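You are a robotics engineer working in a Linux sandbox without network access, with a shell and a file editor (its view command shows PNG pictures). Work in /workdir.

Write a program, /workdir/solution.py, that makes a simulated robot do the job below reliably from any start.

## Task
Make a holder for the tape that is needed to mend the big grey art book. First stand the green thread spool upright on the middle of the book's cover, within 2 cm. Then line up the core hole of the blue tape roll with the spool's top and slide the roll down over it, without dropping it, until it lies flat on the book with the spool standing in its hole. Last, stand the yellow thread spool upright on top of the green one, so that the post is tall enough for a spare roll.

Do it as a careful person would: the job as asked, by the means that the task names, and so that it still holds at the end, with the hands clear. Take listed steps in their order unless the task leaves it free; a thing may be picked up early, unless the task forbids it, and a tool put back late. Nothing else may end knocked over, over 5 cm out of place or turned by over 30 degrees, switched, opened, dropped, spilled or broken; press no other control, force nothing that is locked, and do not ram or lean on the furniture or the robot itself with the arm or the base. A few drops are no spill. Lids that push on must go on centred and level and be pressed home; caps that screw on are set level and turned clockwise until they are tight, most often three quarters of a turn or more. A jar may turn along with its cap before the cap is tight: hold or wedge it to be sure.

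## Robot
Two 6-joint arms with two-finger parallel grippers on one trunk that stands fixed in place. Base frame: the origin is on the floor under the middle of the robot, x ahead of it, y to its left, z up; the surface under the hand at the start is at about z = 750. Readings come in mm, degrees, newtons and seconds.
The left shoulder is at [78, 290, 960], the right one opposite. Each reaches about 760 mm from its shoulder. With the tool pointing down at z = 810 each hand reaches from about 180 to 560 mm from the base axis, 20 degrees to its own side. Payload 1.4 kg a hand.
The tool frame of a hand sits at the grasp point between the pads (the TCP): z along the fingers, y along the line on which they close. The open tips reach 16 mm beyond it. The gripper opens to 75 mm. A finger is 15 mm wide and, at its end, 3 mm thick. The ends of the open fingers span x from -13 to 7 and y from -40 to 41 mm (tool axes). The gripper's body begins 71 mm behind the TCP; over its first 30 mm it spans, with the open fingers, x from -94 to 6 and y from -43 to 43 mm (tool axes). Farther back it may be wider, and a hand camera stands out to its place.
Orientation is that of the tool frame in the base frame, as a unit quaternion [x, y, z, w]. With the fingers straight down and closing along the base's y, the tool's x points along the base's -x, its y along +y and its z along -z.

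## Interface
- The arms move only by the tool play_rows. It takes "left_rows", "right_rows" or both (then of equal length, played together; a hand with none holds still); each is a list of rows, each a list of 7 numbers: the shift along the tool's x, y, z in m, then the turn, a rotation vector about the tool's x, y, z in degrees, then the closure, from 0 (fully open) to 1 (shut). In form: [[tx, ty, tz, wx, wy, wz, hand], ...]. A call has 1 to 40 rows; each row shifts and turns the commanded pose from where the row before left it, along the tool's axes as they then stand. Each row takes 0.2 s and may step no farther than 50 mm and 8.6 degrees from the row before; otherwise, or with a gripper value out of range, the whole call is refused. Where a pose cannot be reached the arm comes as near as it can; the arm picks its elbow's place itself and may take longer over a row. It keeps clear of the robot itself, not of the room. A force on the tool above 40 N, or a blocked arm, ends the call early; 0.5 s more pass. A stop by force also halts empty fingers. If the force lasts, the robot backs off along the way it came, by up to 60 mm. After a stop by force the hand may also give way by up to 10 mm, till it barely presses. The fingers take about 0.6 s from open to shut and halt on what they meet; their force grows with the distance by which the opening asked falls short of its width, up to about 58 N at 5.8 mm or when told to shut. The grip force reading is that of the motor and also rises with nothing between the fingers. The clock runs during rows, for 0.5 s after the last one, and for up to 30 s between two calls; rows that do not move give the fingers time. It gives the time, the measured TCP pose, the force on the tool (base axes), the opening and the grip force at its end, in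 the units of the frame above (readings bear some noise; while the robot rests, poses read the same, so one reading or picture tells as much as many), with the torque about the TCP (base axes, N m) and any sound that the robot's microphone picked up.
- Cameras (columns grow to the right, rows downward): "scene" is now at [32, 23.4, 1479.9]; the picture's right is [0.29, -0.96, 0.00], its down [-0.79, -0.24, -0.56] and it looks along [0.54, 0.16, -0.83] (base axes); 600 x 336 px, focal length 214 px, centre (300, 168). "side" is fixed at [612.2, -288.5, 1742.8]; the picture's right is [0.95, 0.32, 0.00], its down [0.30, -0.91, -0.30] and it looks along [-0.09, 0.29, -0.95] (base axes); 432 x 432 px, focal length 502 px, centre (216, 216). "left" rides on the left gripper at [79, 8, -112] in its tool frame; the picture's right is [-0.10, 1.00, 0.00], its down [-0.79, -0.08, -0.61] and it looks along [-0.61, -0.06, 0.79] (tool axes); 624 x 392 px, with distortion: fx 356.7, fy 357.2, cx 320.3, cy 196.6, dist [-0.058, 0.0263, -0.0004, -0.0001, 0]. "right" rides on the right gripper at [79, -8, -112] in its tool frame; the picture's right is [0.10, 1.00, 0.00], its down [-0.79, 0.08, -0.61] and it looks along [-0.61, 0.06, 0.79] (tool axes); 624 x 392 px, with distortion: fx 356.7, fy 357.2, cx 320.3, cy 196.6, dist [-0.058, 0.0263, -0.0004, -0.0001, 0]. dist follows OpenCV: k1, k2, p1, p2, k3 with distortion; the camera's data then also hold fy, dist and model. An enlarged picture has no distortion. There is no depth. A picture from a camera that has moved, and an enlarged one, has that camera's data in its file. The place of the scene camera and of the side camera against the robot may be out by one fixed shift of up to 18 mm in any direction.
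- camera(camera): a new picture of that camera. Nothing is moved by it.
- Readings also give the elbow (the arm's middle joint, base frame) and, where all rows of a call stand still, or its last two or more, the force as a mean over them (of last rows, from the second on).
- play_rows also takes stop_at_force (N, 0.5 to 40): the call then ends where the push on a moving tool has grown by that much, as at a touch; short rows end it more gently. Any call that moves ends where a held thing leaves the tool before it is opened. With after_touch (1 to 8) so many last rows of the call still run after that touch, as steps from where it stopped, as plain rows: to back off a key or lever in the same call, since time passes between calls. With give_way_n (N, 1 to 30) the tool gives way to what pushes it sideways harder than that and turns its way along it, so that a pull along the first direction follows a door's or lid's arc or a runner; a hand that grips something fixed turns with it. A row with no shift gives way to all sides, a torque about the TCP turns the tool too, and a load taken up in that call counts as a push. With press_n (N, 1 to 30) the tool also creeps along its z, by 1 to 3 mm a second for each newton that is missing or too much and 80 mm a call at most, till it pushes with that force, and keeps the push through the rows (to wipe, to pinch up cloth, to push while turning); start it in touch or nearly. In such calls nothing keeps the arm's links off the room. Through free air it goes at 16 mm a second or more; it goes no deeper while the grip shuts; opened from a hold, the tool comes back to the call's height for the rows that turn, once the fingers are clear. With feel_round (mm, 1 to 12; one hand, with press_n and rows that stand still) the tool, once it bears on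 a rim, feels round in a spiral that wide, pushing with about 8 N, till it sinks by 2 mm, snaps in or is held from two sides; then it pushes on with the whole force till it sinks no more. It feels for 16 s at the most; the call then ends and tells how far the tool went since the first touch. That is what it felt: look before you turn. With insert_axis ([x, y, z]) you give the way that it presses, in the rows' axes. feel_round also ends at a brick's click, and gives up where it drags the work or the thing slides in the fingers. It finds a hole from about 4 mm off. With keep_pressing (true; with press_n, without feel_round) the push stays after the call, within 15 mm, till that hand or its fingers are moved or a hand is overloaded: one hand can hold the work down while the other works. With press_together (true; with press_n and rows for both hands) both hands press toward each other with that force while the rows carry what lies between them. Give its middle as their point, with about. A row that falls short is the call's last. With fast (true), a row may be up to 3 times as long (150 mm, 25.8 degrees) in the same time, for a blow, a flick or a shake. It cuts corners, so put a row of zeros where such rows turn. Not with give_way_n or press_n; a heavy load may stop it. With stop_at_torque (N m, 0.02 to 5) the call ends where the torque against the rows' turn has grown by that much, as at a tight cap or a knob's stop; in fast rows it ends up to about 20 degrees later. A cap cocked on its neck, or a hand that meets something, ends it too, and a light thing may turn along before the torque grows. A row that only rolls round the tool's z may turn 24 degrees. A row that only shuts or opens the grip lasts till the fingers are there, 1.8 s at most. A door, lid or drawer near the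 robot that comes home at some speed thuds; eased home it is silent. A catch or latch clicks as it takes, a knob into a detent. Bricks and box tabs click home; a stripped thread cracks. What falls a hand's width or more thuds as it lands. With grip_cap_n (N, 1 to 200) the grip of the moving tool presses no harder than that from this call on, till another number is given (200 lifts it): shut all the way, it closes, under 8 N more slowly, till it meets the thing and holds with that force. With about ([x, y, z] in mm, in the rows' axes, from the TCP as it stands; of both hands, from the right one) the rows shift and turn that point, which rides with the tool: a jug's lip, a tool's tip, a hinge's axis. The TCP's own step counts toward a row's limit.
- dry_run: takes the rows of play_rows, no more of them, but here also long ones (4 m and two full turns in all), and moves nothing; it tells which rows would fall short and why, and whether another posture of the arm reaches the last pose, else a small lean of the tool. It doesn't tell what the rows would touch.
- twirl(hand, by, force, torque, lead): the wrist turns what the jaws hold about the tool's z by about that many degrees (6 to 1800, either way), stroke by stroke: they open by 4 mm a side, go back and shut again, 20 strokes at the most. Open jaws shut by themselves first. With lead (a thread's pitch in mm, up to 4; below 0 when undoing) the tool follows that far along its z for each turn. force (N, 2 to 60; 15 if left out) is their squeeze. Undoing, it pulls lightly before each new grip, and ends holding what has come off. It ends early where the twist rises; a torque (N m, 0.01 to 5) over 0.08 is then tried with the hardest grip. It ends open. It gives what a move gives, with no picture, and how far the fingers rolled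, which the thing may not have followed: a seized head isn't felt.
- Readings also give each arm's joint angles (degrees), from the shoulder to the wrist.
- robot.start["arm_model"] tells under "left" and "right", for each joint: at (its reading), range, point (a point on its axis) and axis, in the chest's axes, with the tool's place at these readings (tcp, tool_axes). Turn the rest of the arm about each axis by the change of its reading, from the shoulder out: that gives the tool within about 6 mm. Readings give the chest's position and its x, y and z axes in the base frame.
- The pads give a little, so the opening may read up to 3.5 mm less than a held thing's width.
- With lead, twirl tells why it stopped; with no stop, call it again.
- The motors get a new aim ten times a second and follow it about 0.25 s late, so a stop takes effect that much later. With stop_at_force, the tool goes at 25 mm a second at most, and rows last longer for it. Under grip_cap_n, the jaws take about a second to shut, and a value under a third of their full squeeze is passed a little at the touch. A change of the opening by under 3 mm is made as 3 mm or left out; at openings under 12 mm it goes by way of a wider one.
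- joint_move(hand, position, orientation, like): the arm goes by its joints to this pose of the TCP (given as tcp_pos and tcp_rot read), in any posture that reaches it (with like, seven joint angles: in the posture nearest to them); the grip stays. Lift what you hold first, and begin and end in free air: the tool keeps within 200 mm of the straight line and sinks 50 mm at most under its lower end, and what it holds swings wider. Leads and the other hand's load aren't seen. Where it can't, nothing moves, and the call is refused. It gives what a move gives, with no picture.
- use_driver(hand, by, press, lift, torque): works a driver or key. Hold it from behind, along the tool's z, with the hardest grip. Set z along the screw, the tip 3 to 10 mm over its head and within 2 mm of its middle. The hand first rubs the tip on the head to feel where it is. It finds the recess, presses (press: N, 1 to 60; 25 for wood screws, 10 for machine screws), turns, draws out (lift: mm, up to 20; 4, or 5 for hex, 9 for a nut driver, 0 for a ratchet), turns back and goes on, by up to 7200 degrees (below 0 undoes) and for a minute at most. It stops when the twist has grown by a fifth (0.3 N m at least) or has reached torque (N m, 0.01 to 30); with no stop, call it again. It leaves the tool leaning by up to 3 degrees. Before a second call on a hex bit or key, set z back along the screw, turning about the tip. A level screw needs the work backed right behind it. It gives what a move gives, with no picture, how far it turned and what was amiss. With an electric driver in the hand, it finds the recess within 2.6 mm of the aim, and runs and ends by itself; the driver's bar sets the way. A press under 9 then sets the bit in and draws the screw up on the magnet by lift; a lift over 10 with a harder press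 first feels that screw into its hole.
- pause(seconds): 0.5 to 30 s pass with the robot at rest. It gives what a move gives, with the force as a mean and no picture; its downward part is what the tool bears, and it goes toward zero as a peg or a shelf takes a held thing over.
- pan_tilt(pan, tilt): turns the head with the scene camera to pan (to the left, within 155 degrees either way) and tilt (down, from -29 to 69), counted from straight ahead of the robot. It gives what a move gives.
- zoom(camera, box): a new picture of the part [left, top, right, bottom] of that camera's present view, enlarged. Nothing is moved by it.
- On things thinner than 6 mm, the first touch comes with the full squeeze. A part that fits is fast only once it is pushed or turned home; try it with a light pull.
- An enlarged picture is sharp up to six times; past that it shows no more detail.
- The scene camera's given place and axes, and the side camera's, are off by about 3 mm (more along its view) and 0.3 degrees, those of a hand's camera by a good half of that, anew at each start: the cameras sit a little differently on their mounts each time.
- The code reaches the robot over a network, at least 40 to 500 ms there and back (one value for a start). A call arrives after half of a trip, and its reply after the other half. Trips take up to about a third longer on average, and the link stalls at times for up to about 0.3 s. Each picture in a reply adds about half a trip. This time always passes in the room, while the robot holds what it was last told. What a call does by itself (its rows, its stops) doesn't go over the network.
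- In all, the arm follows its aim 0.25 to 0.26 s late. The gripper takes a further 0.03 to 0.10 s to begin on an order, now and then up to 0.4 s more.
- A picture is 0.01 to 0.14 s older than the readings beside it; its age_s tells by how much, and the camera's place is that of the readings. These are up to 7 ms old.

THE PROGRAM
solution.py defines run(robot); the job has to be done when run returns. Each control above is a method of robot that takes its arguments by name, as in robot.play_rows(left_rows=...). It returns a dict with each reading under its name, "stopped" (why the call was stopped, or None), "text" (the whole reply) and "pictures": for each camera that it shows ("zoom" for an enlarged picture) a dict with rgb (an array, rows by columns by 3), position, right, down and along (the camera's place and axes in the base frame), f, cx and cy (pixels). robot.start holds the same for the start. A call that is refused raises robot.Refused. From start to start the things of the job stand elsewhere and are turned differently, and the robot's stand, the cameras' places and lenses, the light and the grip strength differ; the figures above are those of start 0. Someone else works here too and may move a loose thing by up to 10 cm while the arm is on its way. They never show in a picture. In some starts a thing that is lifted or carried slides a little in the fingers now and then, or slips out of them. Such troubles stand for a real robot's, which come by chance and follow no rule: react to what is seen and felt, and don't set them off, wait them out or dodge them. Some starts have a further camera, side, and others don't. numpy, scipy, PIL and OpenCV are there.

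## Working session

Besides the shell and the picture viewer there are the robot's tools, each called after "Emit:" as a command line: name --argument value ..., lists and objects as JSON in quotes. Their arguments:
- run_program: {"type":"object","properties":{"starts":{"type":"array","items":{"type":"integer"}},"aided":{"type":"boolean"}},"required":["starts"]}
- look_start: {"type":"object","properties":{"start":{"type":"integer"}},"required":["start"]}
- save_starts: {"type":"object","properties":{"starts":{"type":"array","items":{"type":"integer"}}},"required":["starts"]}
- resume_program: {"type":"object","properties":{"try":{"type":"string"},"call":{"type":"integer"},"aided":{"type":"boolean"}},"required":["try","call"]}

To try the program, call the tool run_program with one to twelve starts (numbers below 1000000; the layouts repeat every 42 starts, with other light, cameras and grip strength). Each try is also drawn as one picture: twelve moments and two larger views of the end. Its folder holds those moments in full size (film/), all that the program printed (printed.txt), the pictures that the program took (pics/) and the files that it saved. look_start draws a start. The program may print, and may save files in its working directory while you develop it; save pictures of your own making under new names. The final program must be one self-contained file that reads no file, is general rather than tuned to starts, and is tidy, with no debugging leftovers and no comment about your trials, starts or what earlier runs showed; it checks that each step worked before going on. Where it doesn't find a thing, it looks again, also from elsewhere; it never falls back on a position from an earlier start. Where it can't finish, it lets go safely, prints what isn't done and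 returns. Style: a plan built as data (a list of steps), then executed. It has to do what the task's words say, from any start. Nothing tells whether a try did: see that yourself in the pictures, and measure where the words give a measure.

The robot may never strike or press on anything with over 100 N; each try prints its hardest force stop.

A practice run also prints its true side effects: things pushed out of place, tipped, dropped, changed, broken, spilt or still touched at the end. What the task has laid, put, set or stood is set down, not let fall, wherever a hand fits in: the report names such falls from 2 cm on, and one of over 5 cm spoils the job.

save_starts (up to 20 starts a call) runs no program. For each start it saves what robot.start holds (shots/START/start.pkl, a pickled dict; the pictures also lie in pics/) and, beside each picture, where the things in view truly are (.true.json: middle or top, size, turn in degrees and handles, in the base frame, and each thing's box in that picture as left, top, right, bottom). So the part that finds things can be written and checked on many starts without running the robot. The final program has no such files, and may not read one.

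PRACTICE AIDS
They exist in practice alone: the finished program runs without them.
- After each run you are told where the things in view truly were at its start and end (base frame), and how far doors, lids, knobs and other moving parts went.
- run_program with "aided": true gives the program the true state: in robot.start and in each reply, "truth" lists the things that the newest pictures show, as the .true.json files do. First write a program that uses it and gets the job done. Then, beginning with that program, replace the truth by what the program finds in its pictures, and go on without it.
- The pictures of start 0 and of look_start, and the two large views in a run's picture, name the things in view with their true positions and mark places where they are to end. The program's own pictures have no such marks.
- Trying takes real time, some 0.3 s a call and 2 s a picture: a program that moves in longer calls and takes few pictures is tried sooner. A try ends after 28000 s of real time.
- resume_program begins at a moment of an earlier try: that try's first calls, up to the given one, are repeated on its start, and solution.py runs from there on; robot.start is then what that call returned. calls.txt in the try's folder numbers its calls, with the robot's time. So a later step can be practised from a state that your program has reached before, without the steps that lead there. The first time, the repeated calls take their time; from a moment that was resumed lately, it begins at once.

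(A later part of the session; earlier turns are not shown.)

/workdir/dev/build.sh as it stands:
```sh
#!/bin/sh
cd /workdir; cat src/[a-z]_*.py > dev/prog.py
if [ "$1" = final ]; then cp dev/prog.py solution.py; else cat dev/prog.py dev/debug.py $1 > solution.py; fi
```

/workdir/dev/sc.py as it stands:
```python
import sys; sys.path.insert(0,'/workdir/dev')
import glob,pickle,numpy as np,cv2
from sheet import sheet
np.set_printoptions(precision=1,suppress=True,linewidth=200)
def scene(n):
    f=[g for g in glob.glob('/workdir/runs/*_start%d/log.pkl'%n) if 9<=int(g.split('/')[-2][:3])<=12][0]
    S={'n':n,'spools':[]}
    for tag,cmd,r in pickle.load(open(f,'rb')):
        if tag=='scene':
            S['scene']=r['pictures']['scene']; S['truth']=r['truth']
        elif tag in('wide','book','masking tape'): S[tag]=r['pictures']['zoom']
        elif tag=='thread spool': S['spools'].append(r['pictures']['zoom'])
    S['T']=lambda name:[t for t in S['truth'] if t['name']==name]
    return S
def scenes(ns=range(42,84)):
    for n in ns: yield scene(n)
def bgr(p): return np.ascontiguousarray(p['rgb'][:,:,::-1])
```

```bash
cd /workdir; cat src/f_skills.py; cat dev/debug.py; cat dev/t4.py; cat dev/brief.sh
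```

```text
# ---------------------------------------------------------------- taking and setting down

def travel(table, arm, pose):
    """Goes to a pose, no higher than it takes to pass well over everything on the way."""
    start = arm.as_true(arm.aim)
    points = np.vstack([*hand_points(arm.width), *([rim_points(arm.hold)] if arm.hold else [])])
    lowest = 930 if arm.is_resting() else min(start.position[2], pose.position[2])
    for height in np.arange(lowest, lowest + 160, 10):
        first, last = (shifted(end, up=max(height - end.position[2], 0)) for end in (start, pose))
        swept = placed(arm.line(first, last, 15), points) - arm.bias
        if min(table.clearance(swept).min(), swept[..., 2].min() - table.floor) > 36:
            break
    arm.move(first, last, step=30 if arm.hold else 45)
    if last.position[2] > pose.position[2]:
        arm.move(pose, step=20)


def lift(arm, height, step=15.0):
    arm.move(shifted(arm.as_true(arm.aim), up=height), step=step)


def check_unmoved(table):
    if table.refresh():
        raise Setback("something has been moved")


def is_end_on(view, thing):
    """Whether a spool shows the camera only a bare end, by which it cannot be measured."""
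    sight = unit(thing.centre - view.origin)
    return thing.name != "tape" and abs(sight @ thing.axis) > np.cos(np.radians(22))


def see_standing(arm, view, guess, doubt, least_share):
    """Finds a thing that rests on something in a hand picture, and levels the hand's frame on it."""
    if is_end_on(view, guess):
        return guess
    upright = is_upright(guess)
    places = grid(guess.centre, doubt, doubt, 4 if doubt > 20 else 3)
    thing, share = find_thing(view, guess.name, places, [guess.axis], 5 if upright else 12)
    if share < least_share:
        raise Setback(f"the hand camera does not find the {LABEL[guess.name]} where it was")
    if upright and share > 0.7 and is_upright(thing, 10):
        return arm.learn_lean(view, thing)
    return thing._replace(axis=UP) if upright else thing


def fit_held(view, guess, pinch_axis):
    """Fits a held thing where it was, or where it has slid or pivoted to if that is plainly better."""
    fit = fit_thing(view, guess, 7)
    if agreement(view, fit[0]) > 0.7:
        return fit
    pivots = Rotation.from_rotvec(np.outer((-26, -13, 0, 13, 26), pinch_axis), degrees=True)
    places, axes = grid(guess.centre, 21, 21, 3), pivots.apply(guess.axis)
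    slid = [fit_thing(view, found, 7) for axis in axes for found in search_thing(view, guess.name, places, [axis], 1)]
    return max([fit] + slid, key=lambda other: agreement(view, other[0]) + 0.1 * (other is fit))


def see_held(arm, view):
    """Checks that the thing is in the fingers, measures how it sits if the view allows, and hides it in the view."""
    guess = in_room(arm.pose, arm.hold)
    if arm.is_empty():
        raise Setback(f"the {LABEL[guess.name]} is not in the fingers")
    thing, share = fit_held(view, guess, arm.pose.rotation[:, 1])
    if share < 0.45 or is_end_on(view, guess):
        thing = guess
    arm.hold = in_tool(arm.pose, thing)
    view.hide(rim_points(thing))
    if angle_between(thing.axis, guess.axis) > 9:
        raise Setback(f"the {LABEL[guess.name]} has turned in the fingers")


def reach_for(table, move):
    """Brings the hand into its grip, looking at the thing from ever nearer. Gives the thing in tool axes."""
    arm, grip = move.arm, move.grip
    known = table.things[grip.hold.name]
    thing = known._replace(centre=known.centre + arm.bias)
    pose = Pose(move.pose.position + arm.bias, move.pose.rotation)
    arm.grip(grip.opening)
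    travel(table, arm, Pose(shifted(pose, LOOKOUT, 15).position, pose.rotation @ turn("y", 8)))
    check_unmoved(table)
    sightings = []
    for doubt, least_share, back, up in ((44, 0.55, 35, 25), (18, 0.45, 0, 0)):
        thing = see_standing(arm, arm.view(), thing, doubt, least_share)
        sightings.append((arm.reading.position, thing.centre))
        pose = aligned(pose, grip.hold, thing)
        arm.learn_bias(known, thing)
        arm.approach(shifted(pose, back, up))
    for last in (False, False, True):
        thing = see_standing(arm, arm.view(), thing, 12, 0.25)
        pose = aligned(pose, grip.hold, thing)
        miss = arm.pose.position - pose.position
        if last or level_length(miss) < 5 and -9 < miss[2] < 6:
            break
        arm.approach(pose)
    if np.linalg.norm(miss) > 16:
        raise Setback(f"the fingers do not get to the {LABEL[known.name]}")
    hold = in_tool(arm.pose, thing)
    arm.learn_yaw(sightings[0], (arm.reading.position, thing.centre))
    arm.learn_bias(known, in_room(arm.pose, hold))
    return hold


def pull(table, move):
    """Hooks the shut fingers into the roll and slides it to its target."""
    arm = move.arm
    lane = move.target.centre - table.things["tape"].centre
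    reach_for(table, move)
    start = arm.as_true(arm.aim)
    arm.move(Pose(start.position + lane, start.rotation), step=10)
    lift(arm, 70)


def take(table, move):
    """Closes the fingers on a thing, lifts it and checks that it came along."""
    arm = move.arm
    hold = reach_for(table, move)
    arm.grip(0)
    arm.hold = hold._replace(centre=np.where([0, 1, 0], move.grip.hold.centre, hold.centre))
    del table.things[hold.name]
    lift(arm, 50, step=12)
    see_held(arm, arm.view())


def touch_down(arm, height, doubt):
    """Lowers the hand in small steps till its load bears, within doubt of the given height of the TCP.

    A hand whose load bears stops sinking and creeps outward instead.
    """
    stalls = 0
    while arm.reading.position[2] > height - doubt + 1:
        before = arm.reading.position
        lift(arm, -3)
        outward, _, rise = (arm.reading.position - before) @ arm.heading(before)
        stalls = stalls + 1 if -rise - outward / 2 < 0.6 else 0
        above = arm.reading.position[2] - height
        if stalls >= 1 and above < 3 or stalls >= 2 and above < doubt:
            return
        if stalls >= 5:
            raise Setback(f"something is in the way of the {LABEL[arm.hold.name]}")


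def see_below(arm, base, height_doubt, least_share):
    """Finds the spool that stands under the held thing. Gives it and the way from its top to that thing's foot."""
    view = arm.view()
    see_held(arm, view)
    held = in_room(arm.pose, arm.hold)
    if not is_upright(held, 9):
        raise Setback(f"the {LABEL[held.name]} hangs askew")
    seen, share = find_thing(view, base.name, grid(base.centre, 12, height_doubt, 2), [UP], 1.5, height_doubt + 1)
    if share < least_share or level_length(seen.centre - base.centre) > 18:
        raise Setback(f"the hand camera does not find the {LABEL[base.name]} under the {LABEL[held.name]}")
    return resting_on(base.name, end_of(seen, 1) - SPOOL_H * UP), end_of(held, -1) - end_of(seen, 1)


def hover_over(table, arm, pose, landmark):
    """Brings the held thing to a pose, after a look past it at a landmark there."""
    ahead, held = unit(pose.rotation[:, 2] * LEVEL), in_room(pose, arm.hold)
    aside = np.cross(UP, ahead)
    aside *= np.sign(aside @ (held.centre - pose.position if held.name == "tape" else SHOULDER[arm.side] * [0, 1, 0]))
    lookout = pose.position + arm.bias - LOOKOUT * ahead + (RADIUS[held.name] + 42) * aside + 8 * UP
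    travel(table, arm, Pose(lookout, pose.rotation))
    check_unmoved(table)
    view = arm.view()
    see_held(arm, view)
    seen = see_standing(arm, view, landmark._replace(centre=landmark.centre + arm.bias), 32, 0.55)
    arm.learn_bias(landmark, seen)
    pose = aligned(pose, arm.hold, held._replace(centre=held.centre + arm.bias, axis=UP))
    arm.approach(pose)


def slide_over(table, arm, pose, base):
    """Lines the held roll up with a spool and lowers it round the spool, leaving room for the inner finger."""
    offset = 8 * unit((pose.position - base.centre) * LEVEL)
    short = arm.heading(pose.position) @ [-10, 0, SPOOL_H + 22]
    hover_over(table, arm, Pose(pose.position + offset + short, pose.rotation), base)
    _, miss = see_below(arm, base._replace(centre=base.centre + arm.bias), 0, 0.1)
    bottom = arm.reading.position - miss + offset - SPOOL_H * UP
    for gap in (SPOOL_H + 12, SPOOL_H - 5, 25, 8):
        arm.nudge(bottom + gap * UP)
        if gap > SPOOL_H and level_length(arm.reading.position - bottom) > 9:
            raise Setback("the tape roll does not come in line with the green spool")
    touch_down(arm, bottom[2], 6)


def stack_on(table, arm, pose, base):
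    """Lowers the held spool onto another, step by step as the hand camera shows them in line."""
    short = arm.heading(pose.position) @ [-9, 0, 14]
    hover_over(table, arm, Pose(pose.position + short, pose.rotation), table.things["tape"])
    base = base._replace(centre=base.centre + arm.bias)
    for _ in range(14):
        base, miss = see_below(arm, base, 14, 0.25)
        off, gap, goal = level_length(miss), miss[2], arm.reading.position - miss
        if off < 6.5 and gap < 2.5:
            return
        if off < 4 and gap < 8:
            touch_down(arm, goal[2], 0)
        elif gap < 2.5:
            lift(arm, 28)
        else:
            arm.nudge(goal + arm.heading(goal) @ [-1.5, 0, np.clip(gap - 4, 3, 7)])
    raise Setback("the yellow spool does not come in line with the green one")


def lower_at(table, arm, pose, target):
    """Lowers the held thing onto a bare place."""
    travel(table, arm, Pose(pose.position + arm.bias + 40 * UP, pose.rotation))
    check_unmoved(table)
    see_held(arm, arm.view())
    pose = aligned(pose, arm.hold, target._replace(centre=target.centre + arm.bias))
    for gap in (18, 7):
        arm.approach(shifted(pose, up=gap), step=10)
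    touch_down(arm, pose.position[2], 16)


def set_down(table, arm, target, base=None):
    """Brings the held thing to its target, lined up on the base spool if there is one, and lets go."""
    cost, pose = best_pose(table, arm, arm.hold, target, release_opening(arm.hold))
    if not np.isfinite(cost):
        raise Setback(f"the {LABEL[target.name]} cannot be set down there as it is held")
    if base is None:
        lower_at(table, arm, pose, target)
    else:
        (slide_over if target.name == "tape" else stack_on)(table, arm, pose, base)
    let_go(arm)


def let_go(arm):
    opening, arm.hold = release_opening(arm.hold), None
    arm.grip(opening)
    lift(arm, 85)




# ======== development logging (not part of the final program)
import pickle, time, traceback
np.set_printoptions(precision=1, suppress=True, linewidth=200)
DBG = dict(n=0, pics=[], truth=None, calls=0)
_log = []
_print = print
def print(*a):
    _log.append(' '.join(map(str, a)))
    if isinstance(a[0], Setback):
        _log[-1] = '#%d SETBACK ' % DBG['calls'] + _log[-1]
        DBG['n'] += 1
        if DBG['n'] > 9: raise RuntimeError('too many setbacks')
        if 'camera does not' in _log[-1]: _draw(DBG['lastview'], [DBG['found'][0]], 'fail %d %.2f' % (DBG['calls'], DBG['found'][1]))
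def _v(x): return '(' + ' '.join('%.1f' % k for k in x) + ')'
def _wrap(owner, name, before=None, after=None):
    g = globals(); f = g[name] if owner is None else getattr(owner, name)
    def w(*a, **k):
        if before: before(*a, **k)
        r = f(*a, **k)
        if after: after(r, *a, **k)
        return r
    if owner is None: g[name] = w
    else: setattr(owner, name, w)
class Spy:
    def __init__(s, r): s._r = r; s.start = r.start; s.Refused = r.Refused
    def __getattr__(s, k):
        f = getattr(s._r, k)
        def w(**kw):
            DBG['calls'] += 1
            r = f(**kw)
            if 'left_tcp_pos' in r: DBG['last'] = r
            if r.get('truth'): DBG['truth'] = r['truth']
            extra = [(key, r[key]) for key in r if not key.startswith(('left_', 'right_', 'chest', 'head')) and key not in ('text', 'pictures', 'truth', 'clock', 'stopped', 'taken', 'stops so far') and 'joints allow' not in key and 'times; it has' not in key]
            if extra or r.get('stopped'): print('  !!', DBG['calls'], k, r.get('stopped'), extra)
            return r
        return w
def _played(r, arm, aims, **k):
    L = arm.heading(arm.reading.position); l = DBG['last']
    print('   #%d %s n%d at' % (DBG['calls'], arm.side[0], len(aims)), _v(arm.reading.position), 'lag', _v((arm.reading.position - arm.aim.position) @ L),
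          'd%.0f' % posture(arm.side, arm.aim)[0], 'F', _v(np.array(l[arm.side + '_force']) @ L), 'w%.1f/%.0f' % (arm.width, l[arm.side + '_finger_force']), k or '')
_wrap(Arm, 'play', after=_played)
def _draw(view, things, text):
    im = np.ascontiguousarray(view.rgb[..., ::-1].clip(0, 255).astype(np.uint8))
    for t in things:
        if t is None: continue
        l, _, b, col = outline(t.name, t.centre, t.axis, view.origin)
        for x, y in view.project(t.centre + l @ own_axes(t.centre, t.axis, view.origin)):
            if abs(x) < 2000 and abs(y) < 2000: cv2.circle(im, (int(x * 4), int(y * 4)), 5, (0, 0, 255), -1, shift=2)
    im = np.ascontiguousarray(im[::-1, ::-1]); cv2.putText(im, text, (5, 20), 0, .7, (0, 255, 255), 2)
    cv2.imwrite('d%03d_%s.jpg' % (DBG['calls'], text.split()[0]), im)
def _fitted(r, view, guess, *a, **k): DBG['share'] = max(DBG.get('share', 0), r[1]); DBG['lastshare'] = r[1]; DBG['lastview'] = view
_wrap(None, 'fit_thing', after=_fitted)
def _reset(*a, **k): DBG['share'] = 0; DBG['lastview'] = a[1]
def _seen(r, arm, view, guess, *a, **k):
    L = arm.heading(arm.reading.position)
    print('  #%d see' % DBG['calls'], guess.name, 's%.2f' % DBG['share'], None if r is None else 'moved %s rel %s lean %s' % (_v((r.centre - guess.centre) @ L), _v((r.centre - arm.reading.position) @ L), _v(Rotation.from_matrix(arm.lean).as_rotvec(degrees=True))))
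    _draw(view, [r], 'see %d %.2f' % (DBG['calls'], DBG['share'])); DBG['seen'] = (view, r)
_wrap(None, 'see_standing', _reset, _seen)
def _held(r, arm, view):
    L = arm.heading(arm.reading.position); t = in_room(arm.pose, arm.hold); s = DBG.get('seen', (0, 0))
    print('  #%d held' % DBG['calls'], t.name, 's%.2f' % DBG['share'], 'rel', _v((t.centre - arm.reading.position) @ L), 'tilt', _v(np.degrees(t.axis @ L)[:2]),
          'OVER ' + _v((t.centre - s[1].centre) @ L) if s[0] is view and s[1] else '')
    _draw(view, [t], 'held %d %.2f' % (DBG['calls'], DBG['share']))
_wrap(None, 'see_held', _reset, _held)
def _surveyed(r, table):
    b = table.book
    print('#%d SURVEY book' % DBG['calls'], None if b is None else _v(b), *['%s %s%s' % (n, _v(t.centre - (0 if b is None else b[:3])), '' if is_upright(t, 3) else ' axis' + _v(t.axis)) for n, t in table.things.items()])
_wrap(Table, 'survey', after=_surveyed)
def _take(table, ch):
    print('#%d %s' % (DBG['calls'], 'PULL' if ch.grip.opening == 0 else 'TAKE'), ch.grip.hold.name, ch.arm.side, 'cost %.1f pitch %.0f yaw %.0f d%.0f' % (ch.cost, np.degrees(np.arccos(-ch.pose.rotation[2, 2])), bearing((ch.arm.heading(ch.pose.position).T @ ch.pose.rotation)[:, 1]) - 90, posture(ch.arm.side, ch.arm.as_read(Pose(ch.pose.position + ch.arm.bias, ch.pose.rotation)))[0]), 'hold', _v(ch.grip.hold.centre))
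_wrap(None, 'reach_for', _take)
_wrap(None, 'set_down', lambda table, arm, goal, base=None: print('#%d PUT' % DBG['calls'], goal.name, _v(goal.centre), 'bias', _v(arm.bias), 'GOAL' if distance_to_book(table.book, goal.centre - 100 * UP) < 0 else ''))
_wrap(None, 'touch_down', lambda arm, h, d: print('  touch, expected at %.1f' % h))
_wrap(None, 'let_go', lambda arm: print('#%d LETGO' % DBG['calls']))
def _below(r, arm, base, *a):
    L = arm.heading(arm.reading.position); t = in_room(arm.pose, arm.hold)
    print('  #%d below s%.2f' % (DBG['calls'], DBG['found'][1]), 'moved', _v((r[0].centre - base.centre) @ L), 'MISS', _v(r[1] @ L))
    _draw(DBG['lastview'], [DBG['found'][0], t], 'held %d %.2f' % (DBG['calls'], DBG['found'][1]))
_wrap(None, 'find_thing', after=lambda r, *a, **k: DBG.update(found=r))
_wrap(None, 'see_below', after=_below)
_wrap(Table, 'refresh', after=lambda r, table: (print('  #%d refresh' % DBG['calls'], r), r and _surveyed(r, table)))
_wrap(Table, 'find', after=lambda r, table, wide, name, **k: r[1] < 0.8 and print('  #%d find' % DBG['calls'], name, 's%.2f' % r[1], k, r[0] and _v(r[0].centre)))
_wrap(None, 'fit_book', after=lambda r, view, pose, *a: a and print('  book sides', _v(r[1])))
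_run = run
def run(robot):
    try:
        _run(Spy(robot))
    except Exception:
        print(traceback.format_exc()); _print('CRASH', traceback.format_exc()[-300:])
    finally:
        open('dbg.txt', 'w').write('\n'.join(_log) + '\n'); _print(_log[-1][:150])
def _keep(arm, view):
    v = copy.copy(view); v.rgb = view.rgb.clip(0, 255).astype(np.uint8); v.smooth = None; v.hidden = None
    pickle.dump((v.__dict__, tuple(arm.pose), tuple(arm.hold)), open('h%03d.pkl' % DBG['calls'], 'wb'))
_wrap(None, 'see_held', _keep)
from sc import *
from prog import *
import time
HEIGHT_ORDER=['green','tape','yellow']
def mk(S):
    class R: start={k:v for k,v in pickle.load(open('/workdir/shots/0/start.pkl','rb')).items()}
    tb=Table(R); v=View(S['wide']); vb=View(S['book']); C=search_book(v)
    F=[(*fit_book(vb,align_book(vb,c)),c[4]) for c in C]; tb.book=max(F,key=lambda f:f[1].mean()+.5*f[2])[0]
    P=tb.surface(np.pad(MAP.reshape(-1,2),((0,0),(0,1))))
    for n in HEIGHT: tb.things[n]=find_thing(v,n,P+UP*HEIGHT[n]/2,[UP],1,1)[0]
    tb.map_bare(v); return tb,[Arm(R,s) for s in('left','right')],v
def desc(ch,goal):
    where=ch.target
    if not np.isfinite(ch.cost): return 'NONE'
    R=ch.pose.rotation; a=ch.arm; L=a.heading(ch.pose.position).T@R
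    return '%s%s%s c%.0f p%.0f d%.0f%s'%(where.name[0],'H' if ch.grip.opening==0 else '',a.side[0].upper(),ch.cost,np.degrees(np.arccos(-R[2,2])),posture(a.side,ch.pose)[0],'' if where is goal else '>')
if __name__=='__main__':
  ims=[]
  for S in scenes(map(int,sys.argv[1:]) if sys.argv[1:] else range(42,84)):
    tb,arms,v=mk(S); line='%d'%(S['n']-42); t0=time.time()
    col,_,_=map_view(v,tb.floor); im=col[...,::-1].astype(np.uint8).copy(); im[tb.bare>0,1]//=2
    for n in('green','tape','yellow'):
        goal=resting_on(n,tb.book[:3]+UP*54*(n=='yellow'))
        for k in range(5):
            ch=next_move(tb,arms,n,goal,list(HEIGHT_ORDER[HEIGHT_ORDER.index(n)+1:])); where=ch.target; line+=(' | ' if k==0 else ' ')+desc(ch,goal)
            if where is None: break
            tb.things[where.name]=where
            if where is goal: break
            u=(where.centre[:2]-MAP[0,0])/4; cv2.circle(im,(int(u[1]),int(u[0])),int(RADIUS[where.name]/4),(255,255,255),1)
    print(line,'%.0fs'%(time.time()-t0)); ims.append(np.ascontiguousarray(im[::-1,::-1][:-20,45:-45]))
  cv2.imwrite('sheet.png',sheet(ims,6))
#!/bin/sh
# usage: brief.sh RUN
for d in /workdir/runs/$1_*; do n=${d##*start}; echo "== $n (layout $((n%42)))"; grep -E "SETBACK|!!|TAKE|PULL|Error|Not done" $d/dbg.txt | sed -e 's/ hold (.*//' -e 's/the hand camera does not find/NOFIND/' -e "s/hand out of reach, approached as far as the arm can//" | cut -c1-170; done
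```

```bash
cd /workdir && sh dev/build.sh && cd dev && nproc && (time python3 t4.py) 2>&1 | tail -50
```

```text
2
0 | gL c1 p49 d381 | tR c7 p45 d452> tL c2 p48 d312 | yL c1 p53 d408 1s
1 | gL c2 p53 d462 | tHR c14 p50 d491> tR c6 p45 d452> tL c2 p45 d353 | yR c5 p41 d308> yL c1 p49 d297 3s
2 | gL c1 p49 d455 | tR c14 p51 d501> tL c2 p41 d399 | yR c4 p41 d439> yL c0 p49 d296 3s
3 | gL c2 p49 d451 | tHR c20 p54 d484> tR c12 p45 d447> tL c6 p48 d451 | yL c1 p53 d422 4s
4 | gL c1 p41 d441 | yR c0 p41 d314> tHR c15 p50 d491> tR c8 p46 d446> tL c3 p48 d461 | yL c0 p41 d393 7s
5 | gL c2 p49 d472 | tHR c12 p50 d480> tR c6 p45 d451> tL c1 p41 d372 | yR c4 p41 d384> yL c0 p45 d302 3s
6 | gR c4 p53 d371 | tR c6 p51 d352 | yL c1 p53 d451 1s
7 | gL c3 p53 d485 | tHR c15 p50 d494> tR c6 p45 d455> tL c1 p41 d435 | yR c4 p41 d402> yL c0 p45 d311 4s
8 | gR c2 p53 d275 | tR c3 p48 d461 | yR c2 p53 d262 0s
9 | gR c3 p53 d267 | tHR c18 p58 d493> tR c5 p51 d436 | yR c4 p53 d231 1s
10 | gL c1 p36 d400 | tR c3 p48 d452 | yL c1 p41 d450 0s
11 | gL c1 p49 d460 | tR c8 p48 d470> tL c2 p45 d391 | yL c4 p53 d492 1s
12 | gL c1 p49 d440 | tR c9 p48 d486> tL c2 p45 d348 | yL c3 p53 d479 3s
13 | gL c9 p56 d447 | yR c0 p45 d439> tHR c26 p58 d493> tR c14 p45 d446> tL c9 p51 d295 | yL c8 p56 d312 11s
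14 | gL c2 p53 d312 | tR c10 p48 d485> tL c3 p48 d354 | yR c6 p41 d389> yL c2 p53 d311 2s
15 | gL c4 p53 d483 | tHR c13 p50 d486> tR c6 p45 d447> tL c1 p41 d407 | yR c4 p41 d396> yL c0 p41 d342 3s
16 | gR c1 p45 d203 | tR c4 p48 d479 | yR c1 p49 d231 0s
17 | gR c21 p53 d477> gL c10 p56 d312 | tR c19 p48 d486> tL c12 p51 d361 | yL c12 p59 d468 12s
18 | gR c0 p45 d231 | tR c2 p41 d284 | yR c1 p49 d177 0s
19 | gR c8 p45 d456> gL c2 p53 d397 | tR c10 p48 d453> tL c3 p48 d443 | yR c6 p41 d322> yL c2 p53 d397 2s
20 | gL c2 p45 d425 | tR c10 p48 d494> tL c2 p45 d417 | yL c1 p53 d453 3s
21 | gR c17 p59 d494> gL c0 p41 d368 | tHR c13 p50 d485> tR c6 p45 d449> tL c1 p41 d371 | yL c0 p45 d440 5s
22 | gL c0 p41 d322 | tHL c20 p62 d498> tL c2 p45 d450 | yL c0 p45 d448 1s
23 | gL c3 p53 d395 | tHR c20 p54 d474> tR c10 p48 d450> tL c5 p48 d415 | yR c8 p41 d355> yL c3 p53 d312 4s
24 | gL c3 p53 d477 | tR c6 p45 d448> tL c1 p41 d337 | yL c0 p41 d450 1s
25 | gR c9 p53 d492> gL c1 p49 d364 | tHR c17 p54 d491> tR c7 p45 d449> tL c2 p48 d440 | yR c5 p41 d416> yL c1 p53 d351 4s
26 | gL c10 p56 d311 | tHR c26 p54 d477> tR c17 p48 d451> tL c12 p51 d361 | yL c11 p59 d447 10s
27 | gL c0 p45 d439 | tR c10 p48 d493> tL c1 p41 d397 | yL c1 p49 d460 3s
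28 | gL c2 p53 d462 | tHR c13 p50 d479> tR c7 p45 d448> tL c2 p45 d367 | yR c5 p41 d403> yL c1 p53 d284 4s
29 | gL c0 p41 d394 | tR c7 p48 d456> tL c1 p41 d384 | yL c0 p41 d425 1s
30 | gL c0 p45 d434 | tR c6 p48 d450> tL c2 p41 d356 | yR c4 p41 d294> yL c0 p49 d297 1s
31 | gL c0 p45 d446 | tHR c16 p54 d483> tR c6 p45 d449> tL c1 p41 d414 | yR c4 p41 d447> yL c0 p41 d369 3s
32 | gL c2 p45 d460 | tHR c15 p50 d486> tR c7 p51 d433 | yL c1 p49 d456 3s
33 | gL c0 p41 d375 | tHL c10 p54 d486> tL c2 p45 d452 | yL c1 p53 d458 1s
34 | gR c5 p53 d326 | tHR c14 p50 d493> tR c6 p51 d437 | yR c5 p41 d431> yL c1 p49 d409 3s
35 | gR c6 p53 d218 | tHR c25 p58 d497> tR c8 p51 d427 | yR c7 p56 d305 6s
36 | gR c0 p36 d382 | tHR c17 p58 d491> tR c2 p45 d452 | yR c0 p41 d437 1s
37 | gR c0 p41 d241 | tR c1 p41 d259 | yR c1 p45 d182 0s
38 | gL c0 p41 d425 | tR c8 p48 d483> tL c1 p41 d321 | yL c4 p53 d490 1s
39 | gL c5 p53 d472 | tHR c40 p66 d495> tR c17 p45 d451> tL c11 p51 d501 | yR c10 p41 d345> yL c5 p56 d450 6s
40 | gL c1 p41 d325 | tL c4 p48 d482 | yL c0 p45 d418 0s
41 | gL c3 p53 d469 | tR c7 p45 d438> tL c2 p48 d304 | yL c4 p53 d490 1s

real	2m49.722s
user	2m47.950s
sys	0m1.452s
```

Emit:
run_program --starts '[297,298,303,307,311,315,316,317,319,320,329,333]'

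```text
start 297: the program ran to its end; ended at 298 s after 217 calls; force stops 0; side effects: none; picture: runs/029_start297/film.png
truly, at the start (base frame, mm): thread spool middle [497.0, 13.0, 777.0], turned -31.0 degrees; art book middle [661.0, 191.0, 768.0], turned 92.0 degrees; masking tape middle [728.0, -123.0, 762.0], turned 33.0 degrees; thread spool middle [507.0, -93.0, 777.0], turned 72.0 degrees
truly, at the end (base frame, mm): thread spool middle [663.0, 192.0, 813.0], turned -56.0 degrees; art book middle [661.0, 191.0, 768.0], turned 92.0 degrees; masking tape middle [661.0, 184.0, 798.0], turned 69.0 degrees; thread spool middle [662.0, 193.0, 867.0], turned 63.0 degrees
truly, parts that move: table easel drawer slides from 0 (shut) to 150 (open) mm: 0 at the start, 0 to 0 on the way, 0 at the end
The tape holder stands.

start 298: the program ran to its end; ended at 155 s after 132 calls; force stops 0; side effects: none; picture: runs/029_start298/film.png
truly, at the start (base frame, mm): thread spool middle [525.0, -31.0, 777.0], turned -56.0 degrees; art book middle [592.0, 178.0, 768.0], turned 5.0 degrees; masking tape middle [724.0, -145.0, 762.0], turned 71.0 degrees; thread spool middle [462.0, -120.0, 777.0], turned -73.0 degrees
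truly, at the end (base frame, mm): thread spool middle [595.0, 174.0, 813.0], turned -7.0 degrees; art book middle [592.0, 178.0, 768.0], turned 5.0 degrees; masking tape middle [595.0, 165.0, 798.0], turned 118.0 degrees; thread spool middle [591.0, 173.0, 867.0], turned -33.0 degrees
truly, parts that move: table easel drawer slides from 0 (shut) to 150 (open) mm: 0 at the start, 0 to 0 on the way, 0 at the end
The tape holder stands.

start 303: the program ran to its end; ended at 173 s after 136 calls; force stops 0; side effects: none; picture: runs/029_start303/film.png
truly, at the start (base frame, mm): thread spool middle [477.0, -143.0, 777.0], turned -81.0 degrees; art book middle [655.0, -25.0, 768.0], turned -176.0 degrees; masking tape middle [786.0, -311.0, 762.0], turned -46.0 degrees; thread spool middle [451.0, -398.0, 777.0], turned -121.0 degrees
truly, at the end (base frame, mm): thread spool middle [662.0, -30.0, 813.0], turned -88.0 degrees; art book middle [655.0, -25.0, 768.0], turned -176.0 degrees; masking tape middle [657.0, -24.0, 798.0], turned 8.0 degrees; thread spool middle [662.0, -31.0, 867.0], turned -90.0 degrees
truly, parts that move: table easel drawer slides from 0 (shut) to 150 (open) mm: 0 at the start, 0 to 0 on the way, 0 at the end; paint dryer power switch turns from 0 (shut) to 50 (open) degrees: -0 at the start, -0 to -0 on the way, -0 at the end
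The tape holder stands.

start 307: the program ran to its end; ended at 256 s after 197 calls; force stops 0; side effects: none; picture: runs/029_start307/film.png
truly, at the start (base frame, mm): thread spool middle [487.0, -151.0, 777.0], turned -9.0 degrees; art book middle [681.0, 64.0, 768.0], turned 174.0 degrees; masking tape middle [777.0, -254.0, 762.0], turned 10.0 degrees; thread spool middle [639.0, -249.0, 777.0], turned 166.0 degrees
truly, at the end (base frame, mm): thread spool middle [676.0, 56.0, 813.0], turned 23.0 degrees; art book middle [681.0, 64.0, 768.0], turned 174.0 degrees; masking tape middle [676.0, 48.0, 798.0], turned 42.0 degrees; thread spool middle [674.0, 57.0, 867.0], turned -137.0 degrees
truly, parts that move: table easel drawer slides from 0 (shut) to 150 (open) mm: 0 at the start, 0 to 0 on the way, 0 at the end; paint dryer power switch turns from 0 (shut) to 50 (open) degrees: -0 at the start, -0 to -0 on the way, -0 at the end
The tape holder stands.

start 311: the program ran to its end; ended at 229 s after 165 calls; force stops 0; side effects: none; picture: runs/029_start311/film.png
truly, at the start (base frame, mm): thread spool middle [663.0, -67.0, 777.0], turned -107.0 degrees; art book middle [712.0, 128.0, 768.0], turned -177.0 degrees; masking tape middle [707.0, -219.0, 762.0], turned -146.0 degrees; thread spool middle [556.0, -141.0, 777.0], turned 161.0 degrees
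truly, at the end (base frame, mm): thread spool middle [713.0, 120.0, 813.0], turned -52.0 degrees; art book middle [712.0, 128.0, 768.0], turned -177.0 degrees; masking tape middle [707.0, 114.0, 798.0], turned -135.0 degrees; thread spool middle [714.0, 118.0, 867.0], turned -177.0 degrees
truly, parts that move: table easel drawer slides from 0 (shut) to 150 (open) mm: 0 at the start, 0 to 0 on the way, 0 at the end; paint dryer power switch turns from 0 (shut) to 50 (open) degrees: -0 at the start, -0 to -0 on the way, -0 at the end
The tape holder stands.

start 315: the program ran to its end; ended at 240 s after 186 calls; force stops 0; side effects: none; picture: runs/029_start315/film.png
truly, at the start (base frame, mm): thread spool middle [702.0, -23.0, 777.0], turned 158.0 degrees; art book middle [630.0, 181.0, 768.0], turned 0.0 degrees; masking tape middle [745.0, -192.0, 762.0], turned -150.0 degrees; thread spool middle [494.0, -114.0, 777.0], turned -92.0 degrees
truly, at the end (base frame, mm): thread spool middle [630.0, 181.0, 813.0], turned -152.0 degrees; art book middle [630.0, 181.0, 768.0], turned 0.0 degrees; masking tape middle [632.0, 171.0, 798.0], turned -104.0 degrees; thread spool middle [625.0, 182.0, 867.0], turned -52.0 degrees
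truly, parts that move: table easel drawer slides from 0 (shut) to 150 (open) mm: 0 at the start, 0 to 0 on the way, 0 at the end
The tape holder stands.

start 316: the program ran to its end; ended at 156 s after 131 calls; force stops 0; side effects: none; picture: runs/029_start316/film.png
truly, at the start (base frame, mm): thread spool middle [463.0, 104.0, 777.0], turned 30.0 degrees; art book middle [524.0, 309.0, 768.0], turned -90.0 degrees; masking tape middle [754.0, 33.0, 762.0], turned -173.0 degrees; thread spool middle [474.0, -122.0, 777.0], turned -154.0 degrees
truly, at the end (base frame, mm): thread spool middle [526.0, 298.0, 813.0], turned 132.0 degrees; art book middle [524.0, 309.0, 768.0], turned -90.0 degrees; masking tape middle [529.0, 307.0, 798.0], turned -142.0 degrees; thread spool middle [519.0, 299.0, 867.0], turned -108.0 degrees
truly, parts that move: table easel drawer slides from 0 (shut) to 150 (open) mm: 0 at the start, 0 to 0 on the way, 0 at the end
The tape holder stands.

start 317: the program ran to its end; ended at 263 s after 228 calls; force stops 0; side effects: none; picture: runs/029_start317/film.png
truly, at the start (base frame, mm): thread spool middle [483.0, -97.0, 777.0], turned 88.0 degrees; art book middle [683.0, 96.0, 768.0], turned 98.0 degrees; masking tape middle [763.0, -229.0, 762.0], turned 21.0 degrees; thread spool middle [553.0, -263.0, 777.0], turned 59.0 degrees
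truly, at the end (base frame, mm): thread spool middle [687.0, 95.0, 813.0], turned 116.0 degrees; art book middle [683.0, 96.0, 768.0], turned 98.0 degrees; masking tape middle [686.0, 104.0, 798.0], turned 72.0 degrees; thread spool middle [686.0, 95.0, 867.0], turned 113.0 degrees
truly, parts that move: table easel drawer slides from 0 (shut) to 150 (open) mm: 0 at the start, 0 to 0 on the way, 0 at the end; paint dryer power switch turns from 0 (shut) to 50 (open) degrees: -0 at the start, -0 to -0 on the way, -0 at the end
The tape holder stands.

start 319: the program ran to its end; ended at 276 s after 223 calls; force stops 0; side effects: none; picture: runs/029_start319/film.png
truly, at the start (base frame, mm): thread spool middle [700.0, -134.0, 777.0], turned 140.0 degrees; art book middle [646.0, 131.0, 768.0], turned 177.0 degrees; masking tape middle [759.0, -251.0, 762.0], turned -155.0 degrees; thread spool middle [595.0, -207.0, 777.0], turned -11.0 degrees
truly, at the end (base frame, mm): thread spool middle [648.0, 124.0, 813.0], turned -157.0 degrees; art book middle [646.0, 131.0, 768.0], turned 177.0 degrees; masking tape middle [646.0, 117.0, 798.0], turned -125.0 degrees; thread spool middle [644.0, 124.0, 867.0], turned 25.0 degrees
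truly, parts that move: table easel drawer slides from 0 (shut) to 150 (open) mm: 0 at the start, 0 to 0 on the way, 0 at the end; paint dryer power switch turns from 0 (shut) to 50 (open) degrees: -0 at the start, -0 to -0 on the way, -0 at the end
The tape holder stands.

start 320: the program ran to its end; ended at 181 s after 144 calls; force stops 0; side effects: none; picture: runs/029_start320/film.png
truly, at the start (base frame, mm): thread spool middle [491.0, 63.0, 777.0], turned 9.0 degrees; art book middle [718.0, 168.0, 768.0], turned 1.0 degrees; masking tape middle [737.0, -130.0, 762.0], turned 25.0 degrees; thread spool middle [465.0, -200.0, 777.0], turned -85.0 degrees
truly, at the end (base frame, mm): thread spool middle [720.0, 161.0, 813.0], turned 26.0 degrees; art book middle [718.0, 168.0, 768.0], turned 1.0 degrees; masking tape middle [719.0, 170.0, 798.0], turned 81.0 degrees; thread spool middle [719.0, 162.0, 867.0], turned -43.0 degrees
truly, parts that move: table easel drawer slides from 0 (shut) to 150 (open) mm: 0 at the start, 0 to 0 on the way, 0 at the end; paint dryer power switch turns from 0 (shut) to 50 (open) degrees: -0 at the start, -0 to -0 on the way, -0 at the end
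The tape holder stands.

start 329: the program ran to its end; ended at 147 s after 120 calls; force stops 0; side effects: none; picture: runs/029_start329/film.png
truly, at the start (base frame, mm): thread spool middle [437.0, -213.0, 777.0], turned -162.0 degrees; art book middle [667.0, -25.0, 768.0], turned 3.0 degrees; masking tape middle [793.0, -269.0, 762.0], turned 170.0 degrees; thread spool middle [543.0, -346.0, 777.0], turned -42.0 degrees
truly, at the end (base frame, mm): thread spool middle [666.0, -28.0, 813.0], turned -165.0 degrees; art book middle [667.0, -25.0, 768.0], turned 3.0 degrees; masking tape middle [668.0, -36.0, 798.0], turned -175.0 degrees; thread spool middle [666.0, -26.0, 867.0], turned -14.0 degrees
truly, parts that move: table easel drawer slides from 0 (shut) to 150 (open) mm: 0 at the start, 0 to 0 on the way, 0 at the end; paint dryer power switch turns from 0 (shut) to 50 (open) degrees: -0 at the start, -0 to -0 on the way, -0 at the end
The tape holder stands.

start 333: the program ran to its end; ended at 185 s after 136 calls; force stops 0; side effects: none; picture: runs/029_start333/film.png
truly, at the start (base frame, mm): thread spool middle [491.0, -183.0, 777.0], turned -93.0 degrees; art book middle [652.0, 31.0, 768.0], turned 93.0 degrees; masking tape middle [818.0, -219.0, 762.0], turned -166.0 degrees; thread spool middle [531.0, -313.0, 777.0], turned -165.0 degrees
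truly, at the end (base frame, mm): thread spool middle [650.0, 23.0, 813.0], turned -72.0 degrees; art book middle [652.0, 31.0, 768.0], turned 93.0 degrees; masking tape middle [647.0, 30.0, 798.0], turned -119.0 degrees; thread spool middle [648.0, 22.0, 867.0], turned -126.0 degrees
truly, parts that move: table easel drawer slides from 0 (shut) to 150 (open) mm: 0 at the start, 0 to 0 on the way, 0 at the end
The tape holder stands.
```

```bash
cd /workdir; sh dev/brief.sh 029; cat runs/029_start316/printed.txt; ls runs/029_start316
```

```text
== 297 (layout 3)
#9 TAKE green left cost 1.9 pitch 50 yaw 62 d444
#16 SETBACK NOFIND the green spool where it was
#23 TAKE green left cost 3.5 pitch 50 yaw 36 d350
#54 PULL tape right cost 19.0 pitch 54 yaw 5 d485
#63 SETBACK NOFIND the tape roll where it was
#70 TAKE yellow right cost 1.0 pitch 41 yaw 5 d379
#101 PULL tape right cost 20.0 pitch 58 yaw -47 d484
#120 TAKE tape right cost 8.4 pitch 48 yaw -22 d463
#148 TAKE tape left cost 2.6 pitch 48 yaw -8 d451
#186 TAKE yellow left cost 1.7 pitch 54 yaw 41 d360
== 298 (layout 4)
#9 TAKE green left cost 0.4 pitch 36 yaw -25 d447
#39 TAKE tape right cost 14.8 pitch 51 yaw 12 d494
#68 TAKE tape left cost 4.7 pitch 48 yaw -19 d453
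#102 TAKE yellow left cost 0.1 pitch 45 yaw -4 d437
== 303 (layout 9)
#9 TAKE green right cost 3.6 pitch 53 yaw -1 d264
#17 SETBACK NOFIND the green spool where it was
#24 TAKE green right cost 3.9 pitch 53 yaw 19 d216
#55 PULL tape right cost 17.7 pitch 58 yaw 43 d490
#72 TAKE tape right cost 5.6 pitch 51 yaw -2 d441
#104 TAKE yellow right cost 5.1 pitch 53 yaw 13 d218
== 307 (layout 13)
#9 TAKE green left cost 6.1 pitch 54 yaw -4 d448
#38 TAKE yellow right cost 0.3 pitch 45 yaw -4 d436
#45 SETBACK NOFIND the yellow spool where it was
#52 PULL tape right cost 21.1 pitch 54 yaw 52 d491
#71 TAKE tape right cost 10.0 pitch 45 yaw -6 d449
#101 TAKE tape left cost 5.2 pitch 48 yaw -5 d286
#133 TAKE yellow right cost 11.2 pitch 45 yaw -0 d447
#162 TAKE yellow left cost 7.3 pitch 57 yaw -3 d310
== 311 (layout 17)
#9 TAKE green right cost 20.2 pitch 53 yaw -11 d473
#39 TAKE green left cost 7.6 pitch 53 yaw -3 d326
#69 TAKE tape right cost 13.7 pitch 48 yaw 18 d485
#98 TAKE tape left cost 6.8 pitch 51 yaw 0 d339
#130 TAKE yellow left cost 10.3 pitch 56 yaw 1 d476
== 315 (layout 21)
#9 TAKE green right cost 18.0 pitch 59 yaw -3 d496
#42 TAKE green left cost 0.1 pitch 45 yaw -1 d349
#72 PULL tape right cost 13.5 pitch 50 yaw 2 d486
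#89 TAKE tape right cost 6.7 pitch 45 yaw 17 d450
#120 TAKE tape left cost 1.3 pitch 41 yaw -4 d374
#155 TAKE yellow left cost 0.3 pitch 45 yaw -6 d451
== 316 (layout 22)
#9 TAKE green left cost 0.0 pitch 42 yaw 5 d313
#16 SETBACK the green spool has been moved
#23 TAKE green left cost 1.9 pitch 36 yaw -67 d329
#51 PULL tape left cost 13.3 pitch 58 yaw 43 d493
#68 TAKE tape left cost 1.3 pitch 41 yaw 8 d447
#101 TAKE yellow left cost 0.0 pitch 41 yaw -5 d438
== 317 (layout 23)
#9 TAKE green left cost 4.7 pitch 54 yaw -7 d404
#40 TAKE green left cost 1.8 pitch 54 yaw -1 d453
#68 PULL tape right cost 19.4 pitch 54 yaw -51 d482
#75 SETBACK NOFIND the tape roll where it was
#82 PULL tape right cost 27.4 pitch 62 yaw 48 d499
#99 TAKE tape right cost 8.9 pitch 48 yaw -4 d445
#129 TAKE tape left cost 3.9 pitch 48 yaw 21 d410
#166 TAKE yellow right cost 7.6 pitch 42 yaw -4 d352
#194 TAKE yellow left cost 3.6 pitch 54 yaw -3 d315
== 319 (layout 25)
#9 TAKE green right cost 7.3 pitch 53 yaw -5 d477
#16 SETBACK NOFIND the green spool where it was
#23 TAKE green right cost 6.9 pitch 49 yaw -21 d477
#52 TAKE green left cost 0.4 pitch 45 yaw 2 d371
#84 PULL tape right cost 14.2 pitch 50 yaw 6 d492
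#101 TAKE tape right cost 6.9 pitch 48 yaw -10 d453
#130 TAKE tape left cost 1.9 pitch 45 yaw -1 d445
#163 TAKE yellow right cost 5.0 pitch 41 yaw -1 d401
#191 TAKE yellow left cost 0.9 pitch 49 yaw 2 d365
== 320 (layout 26)
#9 TAKE green left cost 5.3 pitch 53 yaw -2 d304
#36 PULL tape right cost 19.7 pitch 54 yaw -24 d479
#43 SETBACK NOFIND the tape roll where it was
#50 TAKE tape right cost 13.2 pitch 48 yaw -19 d485
#80 TAKE tape left cost 6.4 pitch 51 yaw 1 d355
#112 TAKE yellow left cost 7.0 pitch 56 yaw 0 d445
== 329 (layout 35)
#9 TAKE green right cost 3.8 pitch 53 yaw 18 d206
#37 PULL tape right cost 21.8 pitch 58 yaw -33 d488
#54 TAKE tape right cost 6.4 pitch 51 yaw -8 d436
#89 TAKE yellow right cost 5.0 pitch 53 yaw 7 d300
== 333 (layout 39)
#9 TAKE green left cost 5.5 pitch 53 yaw -2 d477
#39 PULL tape right cost 30.3 pitch 62 yaw -34 d499
#56 PULL tape right cost 16.0 pitch 54 yaw -40 d486
#73 TAKE tape right cost 6.0 pitch 51 yaw -1 d422
#105 TAKE yellow right cost 6.2 pitch 53 yaw 3 d279
The tape holder stands.
calls.txt
d014_see.jpg
d016_see.jpg
d028_see.jpg
d030_see.jpg
d032_see.jpg
d035_held.jpg
d039_held.jpg
d056_see.jpg
d058_see.jpg
d060_see.jpg
d073_see.jpg
d075_see.jpg
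d077_see.jpg
d080_held.jpg
d083_held.jpg
d083_see.jpg
d085_held.jpg
d107_see.jpg
d109_see.jpg
d111_see.jpg
d114_held.jpg
d117_held.jpg
d117_see.jpg
d119_held.jpg
d121_held.jpg
d123_held.jpg
dbg.txt
film
film.png
h035.pkl
h039.pkl
h080.pkl
h083.pkl
h085.pkl
h114.pkl
h117.pkl
h119.pkl
h121.pkl
h123.pkl
pics
printed.txt
solution.py
```

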